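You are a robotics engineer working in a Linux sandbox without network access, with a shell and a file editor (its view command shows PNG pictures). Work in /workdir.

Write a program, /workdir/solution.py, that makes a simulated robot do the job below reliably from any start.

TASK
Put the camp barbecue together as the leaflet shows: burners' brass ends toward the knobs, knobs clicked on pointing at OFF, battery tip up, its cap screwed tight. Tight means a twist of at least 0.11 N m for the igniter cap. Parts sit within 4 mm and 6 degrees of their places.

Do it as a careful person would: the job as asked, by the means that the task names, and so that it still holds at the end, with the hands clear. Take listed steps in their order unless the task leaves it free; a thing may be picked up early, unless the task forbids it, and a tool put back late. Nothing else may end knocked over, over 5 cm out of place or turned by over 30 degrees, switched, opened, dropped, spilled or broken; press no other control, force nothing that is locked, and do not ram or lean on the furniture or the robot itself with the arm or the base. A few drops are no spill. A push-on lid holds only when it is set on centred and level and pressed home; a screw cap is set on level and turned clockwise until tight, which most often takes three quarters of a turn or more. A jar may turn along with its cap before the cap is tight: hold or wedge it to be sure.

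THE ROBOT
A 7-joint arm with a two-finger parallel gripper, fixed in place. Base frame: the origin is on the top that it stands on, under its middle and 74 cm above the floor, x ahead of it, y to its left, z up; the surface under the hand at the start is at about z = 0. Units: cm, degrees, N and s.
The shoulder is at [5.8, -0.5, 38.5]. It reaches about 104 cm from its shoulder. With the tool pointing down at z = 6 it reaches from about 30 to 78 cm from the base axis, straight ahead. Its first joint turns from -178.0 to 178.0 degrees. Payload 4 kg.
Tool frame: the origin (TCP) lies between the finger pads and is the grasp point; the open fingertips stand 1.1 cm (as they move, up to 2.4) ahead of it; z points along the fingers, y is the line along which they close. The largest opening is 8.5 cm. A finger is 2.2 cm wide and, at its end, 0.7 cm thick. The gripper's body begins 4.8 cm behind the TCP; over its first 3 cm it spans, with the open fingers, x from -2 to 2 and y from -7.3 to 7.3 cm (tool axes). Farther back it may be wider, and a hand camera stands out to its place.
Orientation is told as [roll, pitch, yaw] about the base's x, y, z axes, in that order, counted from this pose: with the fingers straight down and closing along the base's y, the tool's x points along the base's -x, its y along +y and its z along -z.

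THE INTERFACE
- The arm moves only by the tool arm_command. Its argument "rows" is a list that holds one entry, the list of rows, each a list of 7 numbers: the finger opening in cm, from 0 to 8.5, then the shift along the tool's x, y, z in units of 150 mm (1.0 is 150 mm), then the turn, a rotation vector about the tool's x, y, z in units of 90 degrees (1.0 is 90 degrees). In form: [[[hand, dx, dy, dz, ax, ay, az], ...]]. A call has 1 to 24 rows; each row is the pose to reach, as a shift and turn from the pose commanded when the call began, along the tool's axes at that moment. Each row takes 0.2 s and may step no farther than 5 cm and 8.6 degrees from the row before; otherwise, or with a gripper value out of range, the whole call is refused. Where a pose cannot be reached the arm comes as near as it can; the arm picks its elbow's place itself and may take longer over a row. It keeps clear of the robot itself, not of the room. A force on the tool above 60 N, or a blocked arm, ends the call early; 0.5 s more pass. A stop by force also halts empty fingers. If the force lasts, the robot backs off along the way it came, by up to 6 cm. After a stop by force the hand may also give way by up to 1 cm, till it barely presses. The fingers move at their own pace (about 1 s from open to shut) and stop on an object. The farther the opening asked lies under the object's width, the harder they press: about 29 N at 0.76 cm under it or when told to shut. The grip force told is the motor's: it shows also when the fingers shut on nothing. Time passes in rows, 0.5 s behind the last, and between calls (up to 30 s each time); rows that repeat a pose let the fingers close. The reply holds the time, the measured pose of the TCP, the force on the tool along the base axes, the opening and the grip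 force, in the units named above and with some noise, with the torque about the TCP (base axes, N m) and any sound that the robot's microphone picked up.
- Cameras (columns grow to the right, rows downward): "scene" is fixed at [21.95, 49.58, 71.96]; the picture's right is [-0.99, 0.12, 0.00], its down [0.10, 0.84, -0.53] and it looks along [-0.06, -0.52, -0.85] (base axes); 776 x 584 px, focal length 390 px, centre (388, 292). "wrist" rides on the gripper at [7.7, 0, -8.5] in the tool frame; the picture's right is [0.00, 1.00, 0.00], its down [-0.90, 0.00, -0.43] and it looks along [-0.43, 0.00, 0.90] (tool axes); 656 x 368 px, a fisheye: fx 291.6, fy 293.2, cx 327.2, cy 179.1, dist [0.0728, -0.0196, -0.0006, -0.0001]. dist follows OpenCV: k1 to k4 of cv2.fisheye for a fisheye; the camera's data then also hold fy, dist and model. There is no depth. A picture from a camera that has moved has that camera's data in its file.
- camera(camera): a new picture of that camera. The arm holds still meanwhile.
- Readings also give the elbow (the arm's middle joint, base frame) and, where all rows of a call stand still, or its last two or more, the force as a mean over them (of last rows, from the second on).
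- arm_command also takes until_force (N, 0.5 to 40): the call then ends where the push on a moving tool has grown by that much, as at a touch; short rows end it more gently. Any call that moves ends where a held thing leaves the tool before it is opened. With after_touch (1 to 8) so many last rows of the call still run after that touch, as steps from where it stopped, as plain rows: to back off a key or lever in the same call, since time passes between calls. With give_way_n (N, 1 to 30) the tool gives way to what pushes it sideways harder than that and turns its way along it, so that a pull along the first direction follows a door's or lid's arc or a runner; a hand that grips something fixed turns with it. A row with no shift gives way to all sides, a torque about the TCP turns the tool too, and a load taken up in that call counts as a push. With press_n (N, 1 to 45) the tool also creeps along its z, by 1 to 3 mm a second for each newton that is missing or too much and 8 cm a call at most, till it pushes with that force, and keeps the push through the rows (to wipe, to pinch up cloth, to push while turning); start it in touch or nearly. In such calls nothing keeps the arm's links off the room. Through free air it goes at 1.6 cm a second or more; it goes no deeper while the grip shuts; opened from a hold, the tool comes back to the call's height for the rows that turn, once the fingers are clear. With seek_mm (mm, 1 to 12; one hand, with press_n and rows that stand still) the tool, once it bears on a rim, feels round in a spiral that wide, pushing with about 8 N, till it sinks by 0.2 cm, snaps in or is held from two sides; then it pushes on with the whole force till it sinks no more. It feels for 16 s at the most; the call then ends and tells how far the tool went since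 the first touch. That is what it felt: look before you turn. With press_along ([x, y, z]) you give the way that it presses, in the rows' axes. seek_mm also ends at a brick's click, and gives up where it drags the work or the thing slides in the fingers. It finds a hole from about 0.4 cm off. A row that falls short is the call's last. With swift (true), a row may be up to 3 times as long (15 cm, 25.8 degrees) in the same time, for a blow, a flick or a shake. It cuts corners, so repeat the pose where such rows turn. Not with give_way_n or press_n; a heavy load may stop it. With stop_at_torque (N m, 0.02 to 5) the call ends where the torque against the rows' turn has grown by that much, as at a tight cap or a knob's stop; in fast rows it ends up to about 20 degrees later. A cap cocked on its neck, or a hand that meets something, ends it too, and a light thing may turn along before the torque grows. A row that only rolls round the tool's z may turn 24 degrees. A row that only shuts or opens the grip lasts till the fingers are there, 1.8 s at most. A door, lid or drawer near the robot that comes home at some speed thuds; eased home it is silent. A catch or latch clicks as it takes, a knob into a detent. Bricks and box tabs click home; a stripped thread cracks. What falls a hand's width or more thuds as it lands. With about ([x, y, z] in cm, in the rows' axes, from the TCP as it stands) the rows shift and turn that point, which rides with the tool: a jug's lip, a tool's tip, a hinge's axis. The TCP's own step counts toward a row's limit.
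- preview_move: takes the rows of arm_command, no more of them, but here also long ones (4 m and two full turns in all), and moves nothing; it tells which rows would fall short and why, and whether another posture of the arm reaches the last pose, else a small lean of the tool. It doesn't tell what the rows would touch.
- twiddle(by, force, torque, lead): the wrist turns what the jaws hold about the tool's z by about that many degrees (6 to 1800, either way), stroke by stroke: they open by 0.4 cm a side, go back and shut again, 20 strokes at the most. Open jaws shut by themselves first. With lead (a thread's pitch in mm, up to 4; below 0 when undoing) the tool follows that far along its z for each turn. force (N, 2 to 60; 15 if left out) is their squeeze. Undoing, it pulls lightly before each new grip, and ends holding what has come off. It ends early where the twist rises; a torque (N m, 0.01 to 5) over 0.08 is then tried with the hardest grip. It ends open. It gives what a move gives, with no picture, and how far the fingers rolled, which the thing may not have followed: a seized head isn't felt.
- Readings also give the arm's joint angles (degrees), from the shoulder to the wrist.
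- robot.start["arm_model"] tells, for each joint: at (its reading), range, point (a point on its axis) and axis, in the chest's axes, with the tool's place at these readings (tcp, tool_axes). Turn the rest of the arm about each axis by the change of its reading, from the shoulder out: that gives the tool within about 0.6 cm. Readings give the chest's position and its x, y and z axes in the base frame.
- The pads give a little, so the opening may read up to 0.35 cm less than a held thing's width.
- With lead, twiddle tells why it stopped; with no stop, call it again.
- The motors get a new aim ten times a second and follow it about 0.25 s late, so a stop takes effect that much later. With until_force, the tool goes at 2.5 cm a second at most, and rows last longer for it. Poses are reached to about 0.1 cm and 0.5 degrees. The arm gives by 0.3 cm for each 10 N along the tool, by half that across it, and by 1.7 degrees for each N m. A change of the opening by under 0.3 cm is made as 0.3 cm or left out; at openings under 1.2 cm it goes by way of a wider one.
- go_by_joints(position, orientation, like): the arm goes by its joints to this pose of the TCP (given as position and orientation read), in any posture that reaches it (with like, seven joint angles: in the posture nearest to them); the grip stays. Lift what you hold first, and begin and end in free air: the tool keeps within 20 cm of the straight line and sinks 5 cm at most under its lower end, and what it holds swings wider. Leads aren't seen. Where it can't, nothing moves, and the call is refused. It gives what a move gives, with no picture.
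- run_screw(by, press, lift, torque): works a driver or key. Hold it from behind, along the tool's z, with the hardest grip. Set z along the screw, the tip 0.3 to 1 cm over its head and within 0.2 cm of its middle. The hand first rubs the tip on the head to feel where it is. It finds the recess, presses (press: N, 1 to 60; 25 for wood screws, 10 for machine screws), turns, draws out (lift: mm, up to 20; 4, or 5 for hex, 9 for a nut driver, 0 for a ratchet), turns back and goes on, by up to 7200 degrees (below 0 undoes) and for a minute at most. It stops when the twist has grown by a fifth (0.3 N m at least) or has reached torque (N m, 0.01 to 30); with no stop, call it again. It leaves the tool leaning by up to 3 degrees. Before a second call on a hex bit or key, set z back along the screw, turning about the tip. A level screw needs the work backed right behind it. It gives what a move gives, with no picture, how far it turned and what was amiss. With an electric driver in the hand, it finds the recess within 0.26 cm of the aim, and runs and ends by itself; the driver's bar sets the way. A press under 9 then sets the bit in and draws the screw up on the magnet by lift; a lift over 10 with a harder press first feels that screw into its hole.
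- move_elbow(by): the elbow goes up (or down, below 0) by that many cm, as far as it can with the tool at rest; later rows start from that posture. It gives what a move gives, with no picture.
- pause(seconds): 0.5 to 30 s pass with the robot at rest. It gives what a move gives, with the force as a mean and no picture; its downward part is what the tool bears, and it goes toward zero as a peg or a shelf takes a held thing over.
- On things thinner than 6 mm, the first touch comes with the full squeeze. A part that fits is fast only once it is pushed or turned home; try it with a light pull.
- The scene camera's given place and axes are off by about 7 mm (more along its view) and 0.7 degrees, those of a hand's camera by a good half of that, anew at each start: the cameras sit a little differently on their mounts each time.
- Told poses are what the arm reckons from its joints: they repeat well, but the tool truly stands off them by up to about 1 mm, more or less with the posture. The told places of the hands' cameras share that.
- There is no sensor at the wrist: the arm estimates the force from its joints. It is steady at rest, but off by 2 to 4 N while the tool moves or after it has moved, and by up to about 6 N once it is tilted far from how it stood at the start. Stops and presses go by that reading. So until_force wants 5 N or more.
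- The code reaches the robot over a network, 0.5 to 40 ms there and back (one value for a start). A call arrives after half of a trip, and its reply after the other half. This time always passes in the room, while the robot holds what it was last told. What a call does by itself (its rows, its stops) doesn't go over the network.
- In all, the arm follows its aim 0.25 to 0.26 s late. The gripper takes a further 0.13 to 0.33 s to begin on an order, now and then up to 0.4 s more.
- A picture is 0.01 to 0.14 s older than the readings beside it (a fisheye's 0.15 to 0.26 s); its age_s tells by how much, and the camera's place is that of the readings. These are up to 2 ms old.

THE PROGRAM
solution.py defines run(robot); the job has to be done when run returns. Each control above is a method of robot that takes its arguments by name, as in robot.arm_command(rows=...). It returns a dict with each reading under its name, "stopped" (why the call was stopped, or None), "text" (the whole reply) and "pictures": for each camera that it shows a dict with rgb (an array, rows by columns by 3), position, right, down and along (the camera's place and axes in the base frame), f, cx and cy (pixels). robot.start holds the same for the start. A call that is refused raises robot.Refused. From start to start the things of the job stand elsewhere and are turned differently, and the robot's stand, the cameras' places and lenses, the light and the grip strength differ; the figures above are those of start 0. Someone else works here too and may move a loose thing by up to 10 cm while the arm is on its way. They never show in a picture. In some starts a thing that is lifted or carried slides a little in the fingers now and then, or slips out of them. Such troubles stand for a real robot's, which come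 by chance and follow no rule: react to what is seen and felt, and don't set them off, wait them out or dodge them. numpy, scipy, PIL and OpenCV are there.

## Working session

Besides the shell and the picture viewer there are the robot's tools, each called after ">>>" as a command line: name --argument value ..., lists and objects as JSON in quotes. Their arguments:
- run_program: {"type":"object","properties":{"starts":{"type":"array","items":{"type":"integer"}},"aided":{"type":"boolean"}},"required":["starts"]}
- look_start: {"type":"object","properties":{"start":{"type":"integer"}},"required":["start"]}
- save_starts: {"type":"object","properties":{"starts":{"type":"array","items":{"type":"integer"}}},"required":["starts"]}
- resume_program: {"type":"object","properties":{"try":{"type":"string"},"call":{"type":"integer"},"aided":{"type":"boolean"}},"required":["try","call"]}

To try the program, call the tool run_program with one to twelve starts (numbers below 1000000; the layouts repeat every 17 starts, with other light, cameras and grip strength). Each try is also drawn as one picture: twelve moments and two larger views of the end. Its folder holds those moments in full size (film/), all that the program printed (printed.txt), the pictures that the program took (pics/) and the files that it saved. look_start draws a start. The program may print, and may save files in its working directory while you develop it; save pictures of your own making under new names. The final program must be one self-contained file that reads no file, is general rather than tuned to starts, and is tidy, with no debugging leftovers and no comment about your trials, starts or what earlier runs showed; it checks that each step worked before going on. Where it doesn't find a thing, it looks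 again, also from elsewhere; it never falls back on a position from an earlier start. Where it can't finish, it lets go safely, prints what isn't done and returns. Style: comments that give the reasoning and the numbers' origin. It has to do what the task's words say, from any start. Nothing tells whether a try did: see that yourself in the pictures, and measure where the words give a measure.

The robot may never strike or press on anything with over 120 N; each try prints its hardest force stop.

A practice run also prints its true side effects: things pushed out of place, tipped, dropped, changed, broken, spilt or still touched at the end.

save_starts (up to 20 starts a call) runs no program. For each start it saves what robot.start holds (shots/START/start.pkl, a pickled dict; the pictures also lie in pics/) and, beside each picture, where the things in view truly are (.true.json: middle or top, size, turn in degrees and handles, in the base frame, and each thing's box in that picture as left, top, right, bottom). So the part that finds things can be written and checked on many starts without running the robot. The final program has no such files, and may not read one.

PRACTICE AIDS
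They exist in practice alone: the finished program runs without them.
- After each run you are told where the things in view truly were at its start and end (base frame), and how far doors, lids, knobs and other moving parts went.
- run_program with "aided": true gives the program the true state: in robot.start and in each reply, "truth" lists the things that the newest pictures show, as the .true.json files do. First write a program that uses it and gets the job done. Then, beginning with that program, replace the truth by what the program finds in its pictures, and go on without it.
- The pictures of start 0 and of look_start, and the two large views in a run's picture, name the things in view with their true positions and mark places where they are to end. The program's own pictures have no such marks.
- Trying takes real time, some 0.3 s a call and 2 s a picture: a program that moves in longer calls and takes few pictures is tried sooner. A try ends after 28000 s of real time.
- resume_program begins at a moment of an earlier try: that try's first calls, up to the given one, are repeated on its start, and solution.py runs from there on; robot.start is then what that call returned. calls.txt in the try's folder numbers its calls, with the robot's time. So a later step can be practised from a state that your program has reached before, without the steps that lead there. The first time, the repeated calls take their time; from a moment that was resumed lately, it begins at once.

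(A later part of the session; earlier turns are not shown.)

```bash
cd /workdir && sed -n 1,330p src/f_job.py
```

```text
# ----------------------------------------------------------------------------------------------
# The job.
# ----------------------------------------------------------------------------------------------

OVERHEAD = 31  # the fingers pass over the leaflet, which at 26.5 cm is the tallest thing around
CLEAR = 21  # they pass over a part that has fallen into the barbecue and sticks up from it
HOVER = 13  # a held part passes over the knobs that are already on, whose tops are at 12.5 cm
BACK = 3.5  # the tool comes and goes this far along its own axis, which frees the fingertips
STRADDLE = 1.3  # fingertips this far apart sit on both slopes of a burner's or a flame guard's back
ROOMY = 0.8  # four times the error of a measured pose: more room makes a grasp no safer
# Where to offer a part to its seat, try after try, in steps of about the seats' play.
FEELERS = [(0, 0), (0, 0), (0, 0.2), (0, -0.2), (0.2, 0), (-0.2, 0), (0, 0.4), (0, -0.4)]
TRIES = 12  # for each step; pulling a part nearer or turning it over takes one, too


@dataclasses.dataclass(eq=False)
class Part:
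    kind: Kind
    pose: np.ndarray

    def thing(self, frame=SAME):
        return Thing(self.kind.shape, frame @ self.pose)

    def middle(self):
        return apply(self.pose, self.kind.shape.middle)

    def upright(self):
        """Whether it stands on the table as it should, to twice the error of a hunt."""
        return tilt(self.pose) < 4 and abs(self.pose[2, 3]) < 0.4

    def on_barbecue(self):
        return self.middle()[2] > 2.6  # on the table, no part's middle is as high

    def among(self, parts):
        return any(part.kind is self.kind and apart(part.pose, self.pose) < 0.7 for part in parts)


class Job:
    def __init__(self, robot):
        self.robot, self.arm = robot, Arm(robot)
        self.mount = MOUNT
        self.barbecue = None  # its pose
        self.chart = None  # of the table
        self.leaflet = []
        self.loose = []  # parts whose poses are known
        self.lost = []  # where the parts were last that the present step misses
        self.leads = []  # where the chart shows something like them
        self.fitted = []  # parts in their seats, with poses in the barbecue's frame
        self.held = None  # the part in the hand, with its pose in the tool frame
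        self.grasp = None  # how it is held
        self.tried = []  # the tool poses of the grasps so far; another go prefers another grasp
        self.astray = True  # whether all has to be looked at afresh

    def step(self):
        """The kind of part that comes next, and its seat."""
        return STEPS[min(len(self.fitted), len(STEPS) - 1)]

    def wanted(self):
        return collections.Counter(kind for kind, _ in STEPS[len(self.fitted):])

    def missing(self):
        return self.wanted() - collections.Counter(part.kind for part in self.loose)

    # Keeping clear.

    def furniture(self):
        things = [Thing(STAND, SAME), *self.leaflet]
        if self.barbecue is not None:  # it stands square on the table
            things += [Thing(BARBECUE, self.barbecue), Thing(BACKGROUND, spin(z=heading(self.barbecue)))]
        return things

    def obstacles(self, but=None):
        fitted = [part.thing(self.barbecue) for part in self.fitted if self.barbecue is not None]
        return self.furniture() + fitted + [part.thing() for part in self.loose if part is not but]

    def room(self, tool, width, held=None, but=None):
        """How near the hand, and what it holds, comes to anything else."""
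        moving, things = [Thing(hand(round(width, 1)), tool), Thing(WRIST, tool)], self.obstacles(but)
        if held:
            moving.append(held.thing(tool))
            things.append(Thing(TABLE, SAME))
        return min((gap(one, other) for other in things for one in moving
                    if apart(tool, other.pose) < other.shape.radius + 40), default=3.0)

    def travel(self, goal, lowest=0.0):
        """Up, across and down again, no higher than it takes to pass everything, by 1.5 cm if it can."""
        arm = self.arm
        way = [arm.aim, *arm.sweep(goal), goal]
        slope = np.linspace(arm.aim[2, 3], goal[2, 3], len(way))
        for margin, height in itertools.product((1.5, 0.3), np.arange(max(lowest, slope.min()), 48, 1.0)):
            path = [arm.drawn_in(at_height(pose, max(height, z))) for pose, z in zip(way, slope)]
            if all(self.room(pose, arm.width, self.held) > margin for pose in path):
                arm.follow(path + [goal], step=2 if self.held else 4)
                return
        raise Setback("there is no free way")

    # Looking.

    def look(self):
        """A picture of the hand camera, taken once the arm has come to rest."""
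        arm = self.arm
        arm.rest()
        picture = self.robot.camera(camera="wrist")["pictures"]["wrist"]
        view = View(picture, arm.pose @ self.mount, [Thing(hand(round(arm.width, 1)), arm.pose)])
        view.screens = [Thing(BARBECUE, self.barbecue)] if self.barbecue is not None else []
        return view

    def look_down(self, pose, lowest=0.0):
        """A list of one view from about this pose, leaned or raised as reach and room ask; or of none."""
        arm = self.arm
        arm.grip(WIDEST)
        for rise, lean in itertools.product((0, 5, 10), (0, 10, -10, 20, -20, 30, 40)):
            tool = arm.leaned(shift(z=rise) @ pose @ DOWN, lean)
            if arm.reaches(tool) and self.room(tool, WIDEST) > 1.6:
                with contextlib.suppress(FellShort):  # a view from near there is as good
                    self.travel(tool, lowest)
                arm.raise_elbow()
                return [self.look()]
        return []

    def spot_barbecue(self):
        """Finds the barbecue to a few centimetres, which is enough to aim the hand camera."""
        picture = self.robot.camera(camera="scene")["pictures"]["scene"]
        pose = np.eye(4)
        pose[:3] = np.transpose([picture[key] for key in ("right", "down", "along", "position")])
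        views = [View(picture, pose)]
        for bearing in (0, 40, -40, None):
            chart = Chart(views, shift(45, 0), (55, 70), 1.0)
            for pose, _ in chart.search(BARBECUE_PROBES, np.arange(0, 360, 6), 15, 0.55):
                return pose
            if bearing is not None:
                views = self.look_down(spin(z=bearing) @ shift(45, 0, 36) @ spin(z=180), OVERHEAD)
        raise Setback("the barbecue is not to be seen")

    def measure_barbecue(self):
        """Views from four sides give both the barbecue's pose and how the camera sits on the hand."""
        if self.barbecue is None:
            self.barbecue = self.spot_barbecue()
        views = []
        for x, y, z, yaw in ((0, -3, 30, -90), (-4, -4, 30, 0), (5, -4, 24, 180), (0, -8, CLEAR, 90)):
            views += self.look_down(self.barbecue @ shift(x, y, z) @ spin(z=yaw), 0 if views else OVERHEAD)
            found = Chart(views, self.barbecue, (32, 32), 0.5).search(
                BARBECUE_PROBES, np.arange(0, 360, 2), 15, 0.5)
            if not found:
                self.barbecue = None
                raise Setback("the barbecue is not where it seemed to be")
            self.barbecue = found[0][0]
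        for view in views:
            view.screens = []

        def place(numbers, view):
            return view.pose @ inv(view.pose @ nudge(numbers[3:])) @ slid(self.barbecue, numbers)

        # The camera does not move on its mount, and the empty barbecue shows the most edges.
        play = np.array([1, 1, 1, 2, 2, 2]) * (1 if self.mount is MOUNT else 0.001)
        numbers, share = fit(TOP, views, place, [2, 2, 3, *play], (16, 12, 8, 5, 3, 2, 2))
        if share < 0.25:  # a true fit meets about half of the edges, a false one a tenth
            raise Setback("the barbecue's edges cannot be made out")
        self.barbecue, self.mount = slid(self.barbecue, numbers), self.mount @ nudge(numbers[3:])

    def recognise(self):
        """What looks like a wanted part on the chart, best first, each with whether it is believed."""
        finds, parts = [], {}
        for kind in self.wanted():
            yaws = [0] if kind.turns is ROUND else np.arange(0, 360 / len(kind.turns), 30 / kind.shape.radius)
            for spot, score in self.chart.search(kind.probes, yaws, 2.5, 0.7 * kind.least):
                points = apply(spot, kind.shape.points[::5])
                views = sorted(self.chart.views,
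                               key=lambda view: apart(view.pose, spot) - 100 * view.shows(points).mean())
                numbers, share = fit(kind.shape, views[:3], lambda numbers, _: slid(spot, numbers),
                                     [1, 1, 0.01 if kind.turns is ROUND else 40], (9, 6, 4, 3, 2))
                finds.append((score > kind.least and share > 0.1, score + share / 4, kind, slid(spot, numbers)))
        for believed, _, kind, pose in sorted(finds, key=lambda find: find[:2], reverse=True):
            # Of two finds that overlap, the weaker one is a misreading of the stronger.
            core = apply(pose, 0.8 * kind.shape.points)
            if not (any(other.kind.shape.spans(apply(inv(other.pose), core)) for other in parts)
                    or any(other.shape.distance(apply(inv(other.pose), core)).min() < 0
                           for other in self.furniture())):
                parts[Part(kind, pose)] = believed
        return parts

    def survey(self, offset):
        """Charts the table and notes the parts on it. What is gone or unsure becomes a lead."""
        views = []
        for x, y in ((26, -2), (52, -22), (26, -24), (0, -24), (-24, -22), (-44, -22), (-36, -6)):
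            views += self.look_down(self.barbecue @ shift(x + offset, y + offset / 2, 30) @ spin(z=90))
        for view in views:
            view.blinds += view.screens
        self.chart = Chart(views, self.barbecue @ shift(3, -6), (85, 42), 0.33)
        for pose, _ in self.chart.search(LEAFLET_PROBES, np.arange(-40, 41, 2), 50, 0.75)[:1]:
            self.leaflet = [Thing(LEAFLET, pose)]
        kind, _ = self.step()
        before = [part for part in self.loose if part.kind is kind]
        upright = [part for part in before if part.upright()]
        self.loose, self.leads = [], []
        for part, believed in self.recognise().items():
            # From afar, a part that has fallen over may pass for an upright one.
            if part.kind is kind and (self.lost or upright != before):
                believed = believed and part.among(upright)
            if believed and self.missing()[part.kind]:
                self.loose.append(part)
            elif part.kind is kind:
                self.leads.append(part.middle())
        for part in before:
            if not (part.upright() and part.among(self.loose)):
                self.lose(part)

    def lose(self, part):
        """Notes the spot under a part, half-way up the tallest place that it may come to lie in."""
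        self.lost.append(np.minimum(part.middle(), [np.inf, np.inf, 7.5]))

    def search(self):
        """Hunts for the parts that the step misses. A find counts once the views are centred on it."""
        def farness(spot):
            return min((np.linalg.norm(spot - other) for other in self.lost), default=0)

        kind, _ = self.step()
        leads = sorted(self.leads, key=farness)
        spots = [spot for spot in leads if farness(spot) < RANGE] + self.lost[::-1] + leads
        spots += [spot + 1.4 * RANGE * np.array([cos(way), sin(way), 0]) for spot in self.lost[-1:] for way in ROUND[::2]]
        visited, doubtful = [], {}
        while spots and self.missing()[kind]:
            spot = spots.pop(0)
            if any(np.linalg.norm(spot - other) < 3 for other in visited):
                continue
            visited.append(spot)
            sureness, part = self.examine(kind, spot)
            if sureness < 0.6 * kind.sure:
                continue
            if np.linalg.norm(part.middle() - spot) > 4:
                spots.insert(0, part.middle())
            elif sureness > kind.sure:
                self.note(part)
            else:
                doubtful[part] = sureness
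        if doubtful and self.missing()[kind]:  # the fingers will tell whether it is there
            self.note(max(doubtful, key=doubtful.get))
        if not self.missing()[kind]:
            self.lost = []
        self.leads = []

    def examine(self, kind, spot):
        """The best find of a part in views from four sides of a spot, and how sure it is."""
        # The hand stays over the stretch of the table that it surveys, and in front of the robot.
        table = spin(z=heading(self.barbecue))
        x, y, z = np.clip(apply(inv(table), spot), (-95, -62, 3), (30, -12, 12))
        above = table @ shift(x, y, z + 15) @ spin(z=CHANCE.uniform(10, 35))
        views = [view for yaw in range(0, 360, 90)  # set off sideways, so that the fingers hide little
                 for view in self.look_down(above @ spin(z=yaw) @ shift(y=6), CLEAR)]
        sureness, pose = hunt(kind.shape, views, spot, self.obstacles()) if views[1:] else (0, SAME)
        return sureness, Part(kind, pose)

    def note(self, part):
        """Notes a part that was hunted for. A long one may have fallen right into its seat."""
        kind, seat = self.step()
        offsets = (inv(self.barbecue @ seat @ spin(z=turn)) @ part.pose for turn in kind.turns)
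        if kind.shape.long and any(near(offset, 0.35, 3) for offset in offsets):
            self.fitted.append(Part(kind, seat))
            return
        if kind.shape.lowest(part.pose) < 0.6:  # height is what the views tell least well
            part.pose = kind.shape.grounded(part.pose)
        if part.upright():
            part.pose = shift(*part.pose[:2, 3]) @ spin(z=heading(part.pose))
        self.loose.append(part)

    def remeasure(self, part):
        """A last look at an upright part from just over it: someone may have moved it."""
        kind, view, finds = part.kind, self.look(), []
        # Several beginnings, lest the outline settle on the next facet.
        for aside, reaches in itertools.product((0, 0.3, -0.3), [(20, 14, 9, 6, 4, 3, 2), (3, 3, 3, 2)]):
            pose = part.pose @ shift(aside)
            numbers, share = fit(kind.shape, [view], lambda numbers, _: slid(pose, numbers),
                                 [1, 1, 0.01 if kind.turns is ROUND else 20], reaches)
            finds.append((share, slid(pose, numbers)))
        _, pose = max(finds, key=lambda find: find[0])
        if apart(pose, part.pose) > 1 or confirms(view, kind.shape, pose) < 0.7 * kind.sure:
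            raise Setback(f"the {kind.name} is no longer where it lay")
        part.pose = pose

    def measure_held(self, view):
        tool, held, shape = self.arm.pose, self.held, self.held.kind.shape
        if not self.holds():
            raise Setback(f"the {held.kind.name} has slipped")
        numbers, _ = fit(shape, [view], lambda numbers, _: tool @ nudge(numbers) @ held.pose,
                         self.grasp.play, (32, 24, 14, 8, 5, 3, 2)[0 if shape.long else 2:])
        if shape.long and confirms(view, shape, tool @ nudge(numbers) @ held.pose) < 0.13:  # a third of usual
            raise Setback(f"the {held.kind.name} does not sit in the fingers as it should")
        held.pose = nudge(numbers) @ held.pose

    def track_barbecue(self, view):
        """Seen in one picture with the held part, the arm's own error drops out."""
        view.screens = [self.held.thing(self.arm.pose)] + [part.thing(self.barbecue) for part in self.fitted]
        numbers, _ = fit(TOP, [view], lambda numbers, _: slid(self.barbecue, numbers), [0.1] * 3, (8, 5, 3, 2))
        # Half of the usual share, which is less once the griddle hides the rim.
        if confirms(view, TOP, slid(self.barbecue, numbers)) < (0.2 if self.wanted()[GRIDDLES] else 0.1):
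            raise Setback("the barbecue has moved")
        return slid(self.barbecue, numbers)

    def check_seat(self):
        """Looks at the part that was let go last. If it is not in its seat, it is hunted for."""
        part = self.fitted[-1]
        kind, seat = part.kind, self.barbecue @ part.pose @ shift(z=-THREAD * (part.kind is CAPS))
        yaw = np.copysign(90, wrap(heading(self.arm.aim) - heading(seat)))
        views = self.look_down(at_height(seat, CLEAR) @ spin(z=yaw))
        if not views:
            raise Setback(f"the {kind.name}'s seat cannot be looked at")
        numbers, share = fit(kind.shape, views, lambda numbers, _: seat @ nudge(numbers), [0.5, 0.5, 0.3, 2, 2, 10])
        # Even a flame guard, dark in the dark firebox, shows twice the least share. A small part is
        # centred by its socket, but one view tells its place less well.
        least, off = (0.05, 0.4) if kind.shape.long else (0.15, 0.7)
        if share > least and near(nudge(numbers), off, 5):
            self.lost = []
            return
        self.fitted.pop()
        self.search()
        if self.missing()[kind]:
            raise Setback(f"the {kind.name} is not to be seen in its seat")

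    # Planning.

    def reaches(self, *tools):
        """A tool that leans far keeps its wrist near the barbecue: what stands farther off is not known."""
        return self.arm.reaches(*tools) and all(
            apart(tool @ shift(*self.arm.wrist), self.barbecue) < 62 for tool in tools if tilt(tool) < 145)

    def access(self, part, pose, grasp, least=0.1):
        """The hand's room in taking a part that lies in this pose; 0 if it is under `least`."""
        tool, room = pose @ grasp.pose, ROOMY
        if least >= ROOMY or not grasp.suits(pose):
            return 0
```

```bash
cd /workdir && sed -n 331,660p src/f_job.py
```

```text
        way = [tool] + [shift(z=z) @ tool @ shift(z=-BACK) for z in (0, 4, 8)]
        for step in way:
            if room > least:
                room = min(room, self.room(step, grasp.opening, but=part))
        return room if room > least and self.reaches(way[0], way[-1]) else 0

    def plan(self, parts, grasps, placing):
        """Which part to take, how to hold it and where to put it: roomy first, then upright."""
        best, plan = -np.inf, None
        for part, grasp in itertools.product(parts, sorted(grasps, key=lambda grasp: grasp.cost)):
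            repeats = sum(np.abs(part.pose @ grasp.pose - tool).max() < 0.4 for tool in self.tried)
            cost = grasp.cost + 0.3 * repeats
            room = self.access(part, part.pose, grasp, max(best + cost, 0.1))
            place = placing(part, grasp) if room else None
            if place is not None and room - cost - tilt(place) / 40 > best:
                best, plan = room - cost - tilt(place) / 40, (part, grasp, place)
        return plan

    def seating(self, seat, part, grasp):
        """The pose, in the barbecue's frame, in which to lower a part so that the hand has room.

        Beside a wall the part is rolled a little away from it and settles when it is let go."""
        def awkwardness(turn):
            if part.kind.turns is ROUND:  # the camera to the front, where it sees most
                return abs(wrap(heading(spin(z=turn) @ grasp.pose) - 90))
            return abs(wrap(heading(self.barbecue) + turn - heading(part.pose)))

        rolls = (0, 3, 6, 9, 12) if part.kind.shape.long else [0]
        for roll, turn in itertools.product(rolls, sorted(part.kind.turns, key=awkwardness)):
            place = seat @ part.kind.shape.grounded(spin(y=-np.sign(seat[0, 3]) * roll) @ spin(z=turn))
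            tool = shift(z=part.kind.drop) @ self.barbecue @ place @ grasp.pose
            if (all(self.room(shift(z=z) @ tool, grasp.release, but=part) > 0.2 for z in (0, 2, 4))
                    and self.arm.reaches(tool)):
                return place
        return None

    def clearing(self, part, grasp):
        """A bare spot on the table to lay a part on, and from which a better grasp can take it."""
        shape, sequels = part.kind.shape, part.kind.sequels(grasp)
        spots = apply(self.chart.frame, self.chart.grid[::6, ::6].reshape(-1, 3))
        # The arm leans the tool most freely at the middle of its reach.
        remote = np.abs(np.linalg.norm(spots, axis=1) - 50) / 4 + np.linalg.norm(spots - self.barbecue[:3, 3], axis=1) / 15
        options = []
        for yaw in ROUND if sequels else ():
            outline = apply(spin(z=yaw) @ grasp.laid, shape.points[::len(shape.points) // 40])
            turning = abs(wrap(yaw + heading(grasp.laid @ grasp.pose) - heading(part.pose @ grasp.pose)))
            bare = self.chart.bare(spots[:, None] + outline).min(axis=1)
            merit = np.where(bare > 1, np.minimum(bare, 6) - remote - turning / 180, -np.inf)
            while merit.max() > -8 and sum(option[1] == yaw for option in options) < 5:
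                options.append((merit.max(), yaw, spots[merit.argmax()]))
                merit[np.linalg.norm(spots - spots[merit.argmax()], axis=1) < 5] = -np.inf
        for _, yaw, point in sorted(options, key=lambda option: -option[0]):
            laid = shift(*point) @ spin(z=yaw) @ grasp.laid
            if (all(gap(Thing(shape, laid), other) > 1.5 for other in self.obstacles(but=part))
                    and self.access(part, laid, grasp, 0.7)
                    and any(self.access(part, laid, other, 0.7) for other in sequels)):
                return shift(*point) @ spin(z=yaw)
        return None

    def way_up(self, tool):
        """How to lift the held part: straight up, or first drawn aside, as from under a handle."""
        def tightness(leg):
            poses = [shift(*leg * share) @ tool for share in (0.3, 0.6, 1)]
            poses += [shift(z=z) @ poses[-1] for z in (1, 2.5, 4, 6, 8)]
            return sum(max(0.25 - self.room(pose, self.arm.width, self.held), 0) for pose in poses)

        leg = np.array([0, 0, 1.0])
        if tightness(leg) > 0:
            along = (tool @ self.held.pose)[:3, 1]
            ways = [along, -along, -tool[:3, 2], *((cos(way), sin(way), rise) for way in ROUND for rise in (0.1, 0.7))]
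            legs = [leg] + [far * unit(np.array(way)) for way in ways for far in (2.5, 5)]
            leg = min(legs, key=lambda leg: tightness(leg) + np.linalg.norm(leg[:2]) / 8)
        return [shift(*leg) @ tool, shift(*leg) @ shift(z=BACK - 1) @ tool]

    def landing(self, part):
        """The nearest spot within reach where the part has room whichever way it may turn."""
        disc = Shape(rod(part.kind.shape.radius, (0, 3), sides=12), spacing=2)
        for far, way in itertools.product(range(5, 45, 2), range(0, 360, 10)):
            spot = shift(far * cos(way), far * sin(way)) @ shift(*part.pose[:3, 3])
            if (self.arm.reaches(shift(*2 * self.arm.outward(spot)) @ spot @ spin(z=180) @ DOWN)
                    and apart(spot, SAME) < apart(part.pose, SAME)
                    and all(gap(Thing(disc, spot), other) > 0.3 for other in self.obstacles(but=part))):
                return spot
        raise Setback(f"there is nowhere to pull the {part.kind.name} to")

    # Handling.

    def drag(self, part):
        """Pulls a grate that is too far off for a grasp nearer, with the fingertips between its bars."""
        arm = self.arm
        pull = self.landing(part)[:3, 3] - part.pose[:3, 3]
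        across, along, _ = -arm.outward(part.pose) @ part.pose[:3, :3]
        # Where the bars run toward the robot, the fingers straddle one; else they share a slot.
        straddle = abs(along) > 0.5
        opening = BARS / abs(along) - 0.7 if straddle else 0
        lead = apply(part.pose, (np.sign(across) * BARS * (1 if straddle else 1.5), 5 * along, 0))
        corner = shift(-1.1, 0, fingertip(opening))

        def fingers_at(spot, z):
            """The fingertips' lower edge at a spot, leaning no more than reach asks."""
            x, y, _ = outward = arm.outward(shift(*spot))
            facing = shift(*spot[:2], z) @ spin(z=np.degrees(np.arctan2(-y, -x)))
            for lean in range(10, 56, 5):
                tool = facing @ spin(y=lean) @ DOWN @ inv(corner)
                if arm.reaches(shift(*outward) @ tool):
                    return tool
            raise Setback(f"the {part.kind.name} is out of reach")

        arm.grip(opening)
        self.travel(fingers_at(lead, 4))
        arm.settle(fingers_at(lead, 2))
        arm.follow([fingers_at(lead, 0.3)], step=0.25, until_force=6)
        # Should they have met a bar, 0.4 cm of the arm's give (12 N) drops them into the next slot.
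        z = max((arm.pose @ corner)[2, 3] - 0.4, 0.3)
        path = [fingers_at(lead + way, z) for way in np.linspace(0 * pull, pull + 3 * unit(pull), 16)]
        arm.follow(itertools.takewhile(lambda tool: self.room(tool, opening, but=part) > 1.5, path), step=1)
        arm.follow([shift(z=BACK) @ arm.aim], step=1)
        self.astray = True

    def tug(self, parts):
        """Where the fingers have no room, their tips press on a part and draw it to where there is more."""
        arm, options = self.arm, []
        for part, y, yaw in itertools.product(parts, (0, 5, -5), (90, -90)):
            shape, others = part.kind.shape, self.obstacles(but=part)
            points = apply(part.pose, shape.points[np.abs(shape.points[:, 1] - y * shape.long) < 1.5])
            top = points[points[:, 2] > points[:, 2].max() - 0.1].mean(axis=0)
            tool = shift(*top) @ spin(z=heading(part.pose) + yaw) @ DOWN @ shift(z=-fingertip(STRADDLE))
            for way in ROUND if self.reaches(tool) else ():
                move = shift(2.5 * cos(way), 2.5 * sin(way))
                if ((part.on_barbecue() or self.chart.bare(apply(move @ move, top)) > 1)  # not off the table
                        and all(self.room(pose, STRADDLE, but=part) > 0.2 for pose in (tool, move @ tool))):
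                    clear = np.min([other.shape.distance(apply(inv(other.pose) @ move, points)) for other in others], axis=0)
                    options.append((np.minimum(clear, 3).mean() - abs(y) / 20 + CHANCE.uniform(0, 0.5), tool, move))
        if not options:
            raise Setback(f"there is no room for the fingers at the {parts[0].kind.name}")
        _, tool, move = max(options, key=lambda option: option[0])
        arm.grip(STRADDLE)
        self.travel(shift(z=8) @ tool)
        self.descend(tool, 1, slack=2)
        arm.follow([shift(z=-0.2) @ move @ arm.aim], step=0.5, until_force=20)  # 0.2 cm of give are 7 N
        self.astray = True

    def holds(self):
        slack = 0.17 + 0.05 * self.grasp.width  # the pads give, and a thin thing may sit askew
        return (self.grasp.width - slack if self.grasp.firm else 0.1) < self.arm.width < self.grasp.width + slack

    def take(self, part, grasp):
        arm, self.grasp = self.arm, grasp
        over = part.pose @ grasp.pose @ shift(z=-BACK)
        arm.grip(grasp.opening)
        self.travel(shift(z=8) @ over)
        arm.raise_elbow()
        arm.creep([over])
        if part.upright():
            self.remeasure(part)
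        tool = part.pose @ grasp.pose
        arm.settle(tool @ shift(z=-BACK))
        self.tried.append(tool)
        if self.descend(tool, 0) > 0.3:
            raise Setback(f"the fingers met something on their way to the {part.kind.name}")
        arm.grip(0)
        if not self.holds():
            raise Setback(f"the fingers did not close on the {part.kind.name}")
        # The pads centre the part between them; any other miss of the arm stays in the grip.
        x, _, z = apply(inv(arm.pose), tool[:3, 3])
        self.held = Part(part.kind, shift(x, 0, z) @ inv(grasp.pose))
        self.loose.remove(part)

    def lift(self):
        self.arm.creep(self.way_up(self.arm.aim))

    def descend(self, tool, beyond, slack=0.3):
        """Feels its way to a pose, or `beyond` cm under it. Tells how far above it the tool stopped."""
        arm = self.arm
        for _ in range(2):  # the force reading is rough, so an early stop is tried again
            near = arm.aim[2, 3] < tool[2, 3] + 2
            if near or not arm.follow([shift(z=1.5) @ tool if beyond else tool], step=0.5, until_force=7):
                arm.follow([shift(z=-beyond) @ tool], step=0.2, until_force=6)
            if arm.pose[2, 3] < tool[2, 3] + slack:
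                break
        return arm.pose[2, 3] - tool[2, 3]

    def line_up(self, place):
        """Holds the part over its place and looks at both. Tells where the place is."""
        arm, held = self.arm, self.held
        hover = at_height(self.barbecue @ place, HOVER) @ inv(held.pose)
        # A long part's end is lost against the firebox; it shows well over the deck or the table.
        ahead = shift(*5 * unit(hover[:3, 0] * [1, 1, 0])) @ hover
        self.travel(ahead if held.kind.shape.long and arm.reaches(ahead) else hover, hover[2, 3])
        arm.raise_elbow()
        view = self.look()
        self.measure_held(view)
        return self.track_barbecue(view) @ place

    def lower(self, place):
        """Brings the held part to its seat, where the fingers still hold it."""
        arm, held = self.arm, self.held
        slack = 0.35 + held.kind.drop  # a part that has missed its seat stands 0.4 cm higher or more
        for feeler in FEELERS:
            seat = shift(*self.barbecue[:3, :2] @ feeler) @ self.line_up(place)
            arm.follow([at_height(seat, HOVER) @ inv(held.pose)], step=2)
            arm.settle(at_height(seat, 12 if held.kind is CAPS else 11.3) @ inv(held.pose))
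            height = self.descend(seat @ inv(held.pose), 0.8, slack)
            if self.click_on(height) if held.kind is KNOBS else height < slack:
                return
            arm.follow([at_height(arm.aim @ held.pose, HOVER) @ inv(held.pose)], step=1)
        raise Setback(f"the {held.kind.name} does not go into its seat")

    def click_on(self, height):
        """A knob's bore has next to no play, so it feels for its stem. It snaps on at 15 to 20 N."""
        arm = self.arm
        arm.sounds = ""
        arm.press(22, **({"seek_mm": 5} if height > 0.35 else {}))
        if "snap" not in arm.sounds and (arm.pose @ self.held.pose)[2, 3] < 10.3:
            arm.press(30)
        return "snap" in arm.sounds

    def screw_tight(self):
        """The thread has a 2 mm lead and about three turns; 0.2 N m is well over what is asked."""
        arm = self.arm
        for _ in range(4):
            stopped = arm.note(self.robot.twiddle(by=540, force=20, torque=0.2, lead=2))
            arm.aim, arm.opening = arm.pose, arm.width
            if stopped and "rose to the torque" in stopped:
                return
        raise Setback("the cap does not come tight")

    def let_go(self, opening):
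        """Opens and takes the hand up, clear of everything."""
        arm = self.arm
        arm.grip(opening)
        if self.held:
            self.lose(Part(self.held.kind, arm.pose @ self.held.pose))
        self.held = None
        back = arm.drawn_in(arm.aim @ shift(z=-BACK))
        with contextlib.suppress(FellShort):
            arm.follow([back], step=1)
        with contextlib.suppress(FellShort):
            arm.follow([arm.drawn_in(at_height(back, max(back[2, 3], CLEAR)))])

    def rearrange(self, part, grasp, spot):
        """Turns a fallen part toward upright, or moves a part to where the hand gets at it better."""
        self.take(part, grasp)
        self.lift()
        tool = spot @ grasp.laid @ inv(self.held.pose)
        self.travel(shift(z=BACK) @ tool)
        self.descend(tool, 0.1)
        self.let_go(grasp.release)
        self.search()

    def withdraw(self):
        """Puts a held part back where it came from and takes the hand away."""
        arm = self.arm
        arm.rest(1.5)  # fingers that have lost their part shut in this time
        if self.held and arm.opening == 0 and arm.width > 0.12:
            arm.follow([arm.drawn_in(shift(z=BACK) @ arm.aim)], step=1)
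            # A part that has swung round in the fingers may hang down by its whole length.
            self.travel(shift(z=8) @ self.tried[-1] @ shift(z=-BACK), 0 if self.holds() else OVERHEAD)
            self.descend(self.tried[-1], 0.5)
        self.let_go(min(max(arm.width + 0.8, 1.3), WIDEST))

    # The steps.

    def install(self, kind, seat):
        """One go at bringing a part to its seat; it may only get as far as making the part ready."""
        parts = sorted((part for part in self.loose if part.kind is kind),
                       key=lambda part: apart(part.pose, self.barbecue))
        if not parts and kind is BATTERIES:  # no hunt finds it if it has slipped into its well
            self.fitted.append(Part(kind, seat))
            return
        if not parts:
            raise Setback(f"no {kind.name} is to be seen")
        parts = [part for part in parts if part.on_barbecue()] or parts  # it is in the others' way
        if plan := self.plan(parts, kind.grasps, functools.partial(self.seating, seat)):
            part, grasp, place = plan
            self.take(part, grasp)
            if kind is not CAPS or apart(part.pose, self.barbecue @ seat) > 0.4:  # else its thread has caught
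                self.lift()
                self.lower(place)
            if kind is CAPS:
                self.screw_tight()
            self.fitted.append(Part(kind, seat))
            self.let_go(grasp.release)
        elif kind is GRATES and parts[0].upright() and apart(parts[0].pose, SAME) > 70:
            self.drag(parts[0])
        elif plan := self.plan(parts, kind.rescues, self.clearing):
            self.rearrange(*plan)
        else:
            self.tug(parts)

    def take_stock(self, offset):
        if self.barbecue is not None:
            self.withdraw()
        self.measure_barbecue()
        self.survey(offset)
        self.search()
        self.astray = False

    def manage(self, step):
        """Does a step, looking afresh after each setback. Tells whether it got done."""
        for attempt in range(TRIES):
            try:
                if self.astray:
                    self.take_stock((0, 0, 6, -6)[attempt % 4])
                if len(self.fitted) == step:
                    self.install(*self.step())
                if len(self.fitted) > step:
                    self.check_seat()
                if len(self.fitted) > step:
                    return True
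            except (Setback, self.robot.Refused) as setback:
                print(f"Looking again, since {setback}")
                self.astray = True
        return False


def run(robot):
    job = Job(robot)
    done = sum(1 for _ in itertools.takewhile(job.manage, range(len(STEPS))))
    if done == len(STEPS):
        print("The barbecue is put together.")
    else:
        print("Not done: " + ", ".join(kind.name for kind, _ in STEPS[done:]))
    try:
        job.withdraw()
    except (Setback, robot.Refused) as setback:
        print(f"The hand may not be clear, since {setback}")
```

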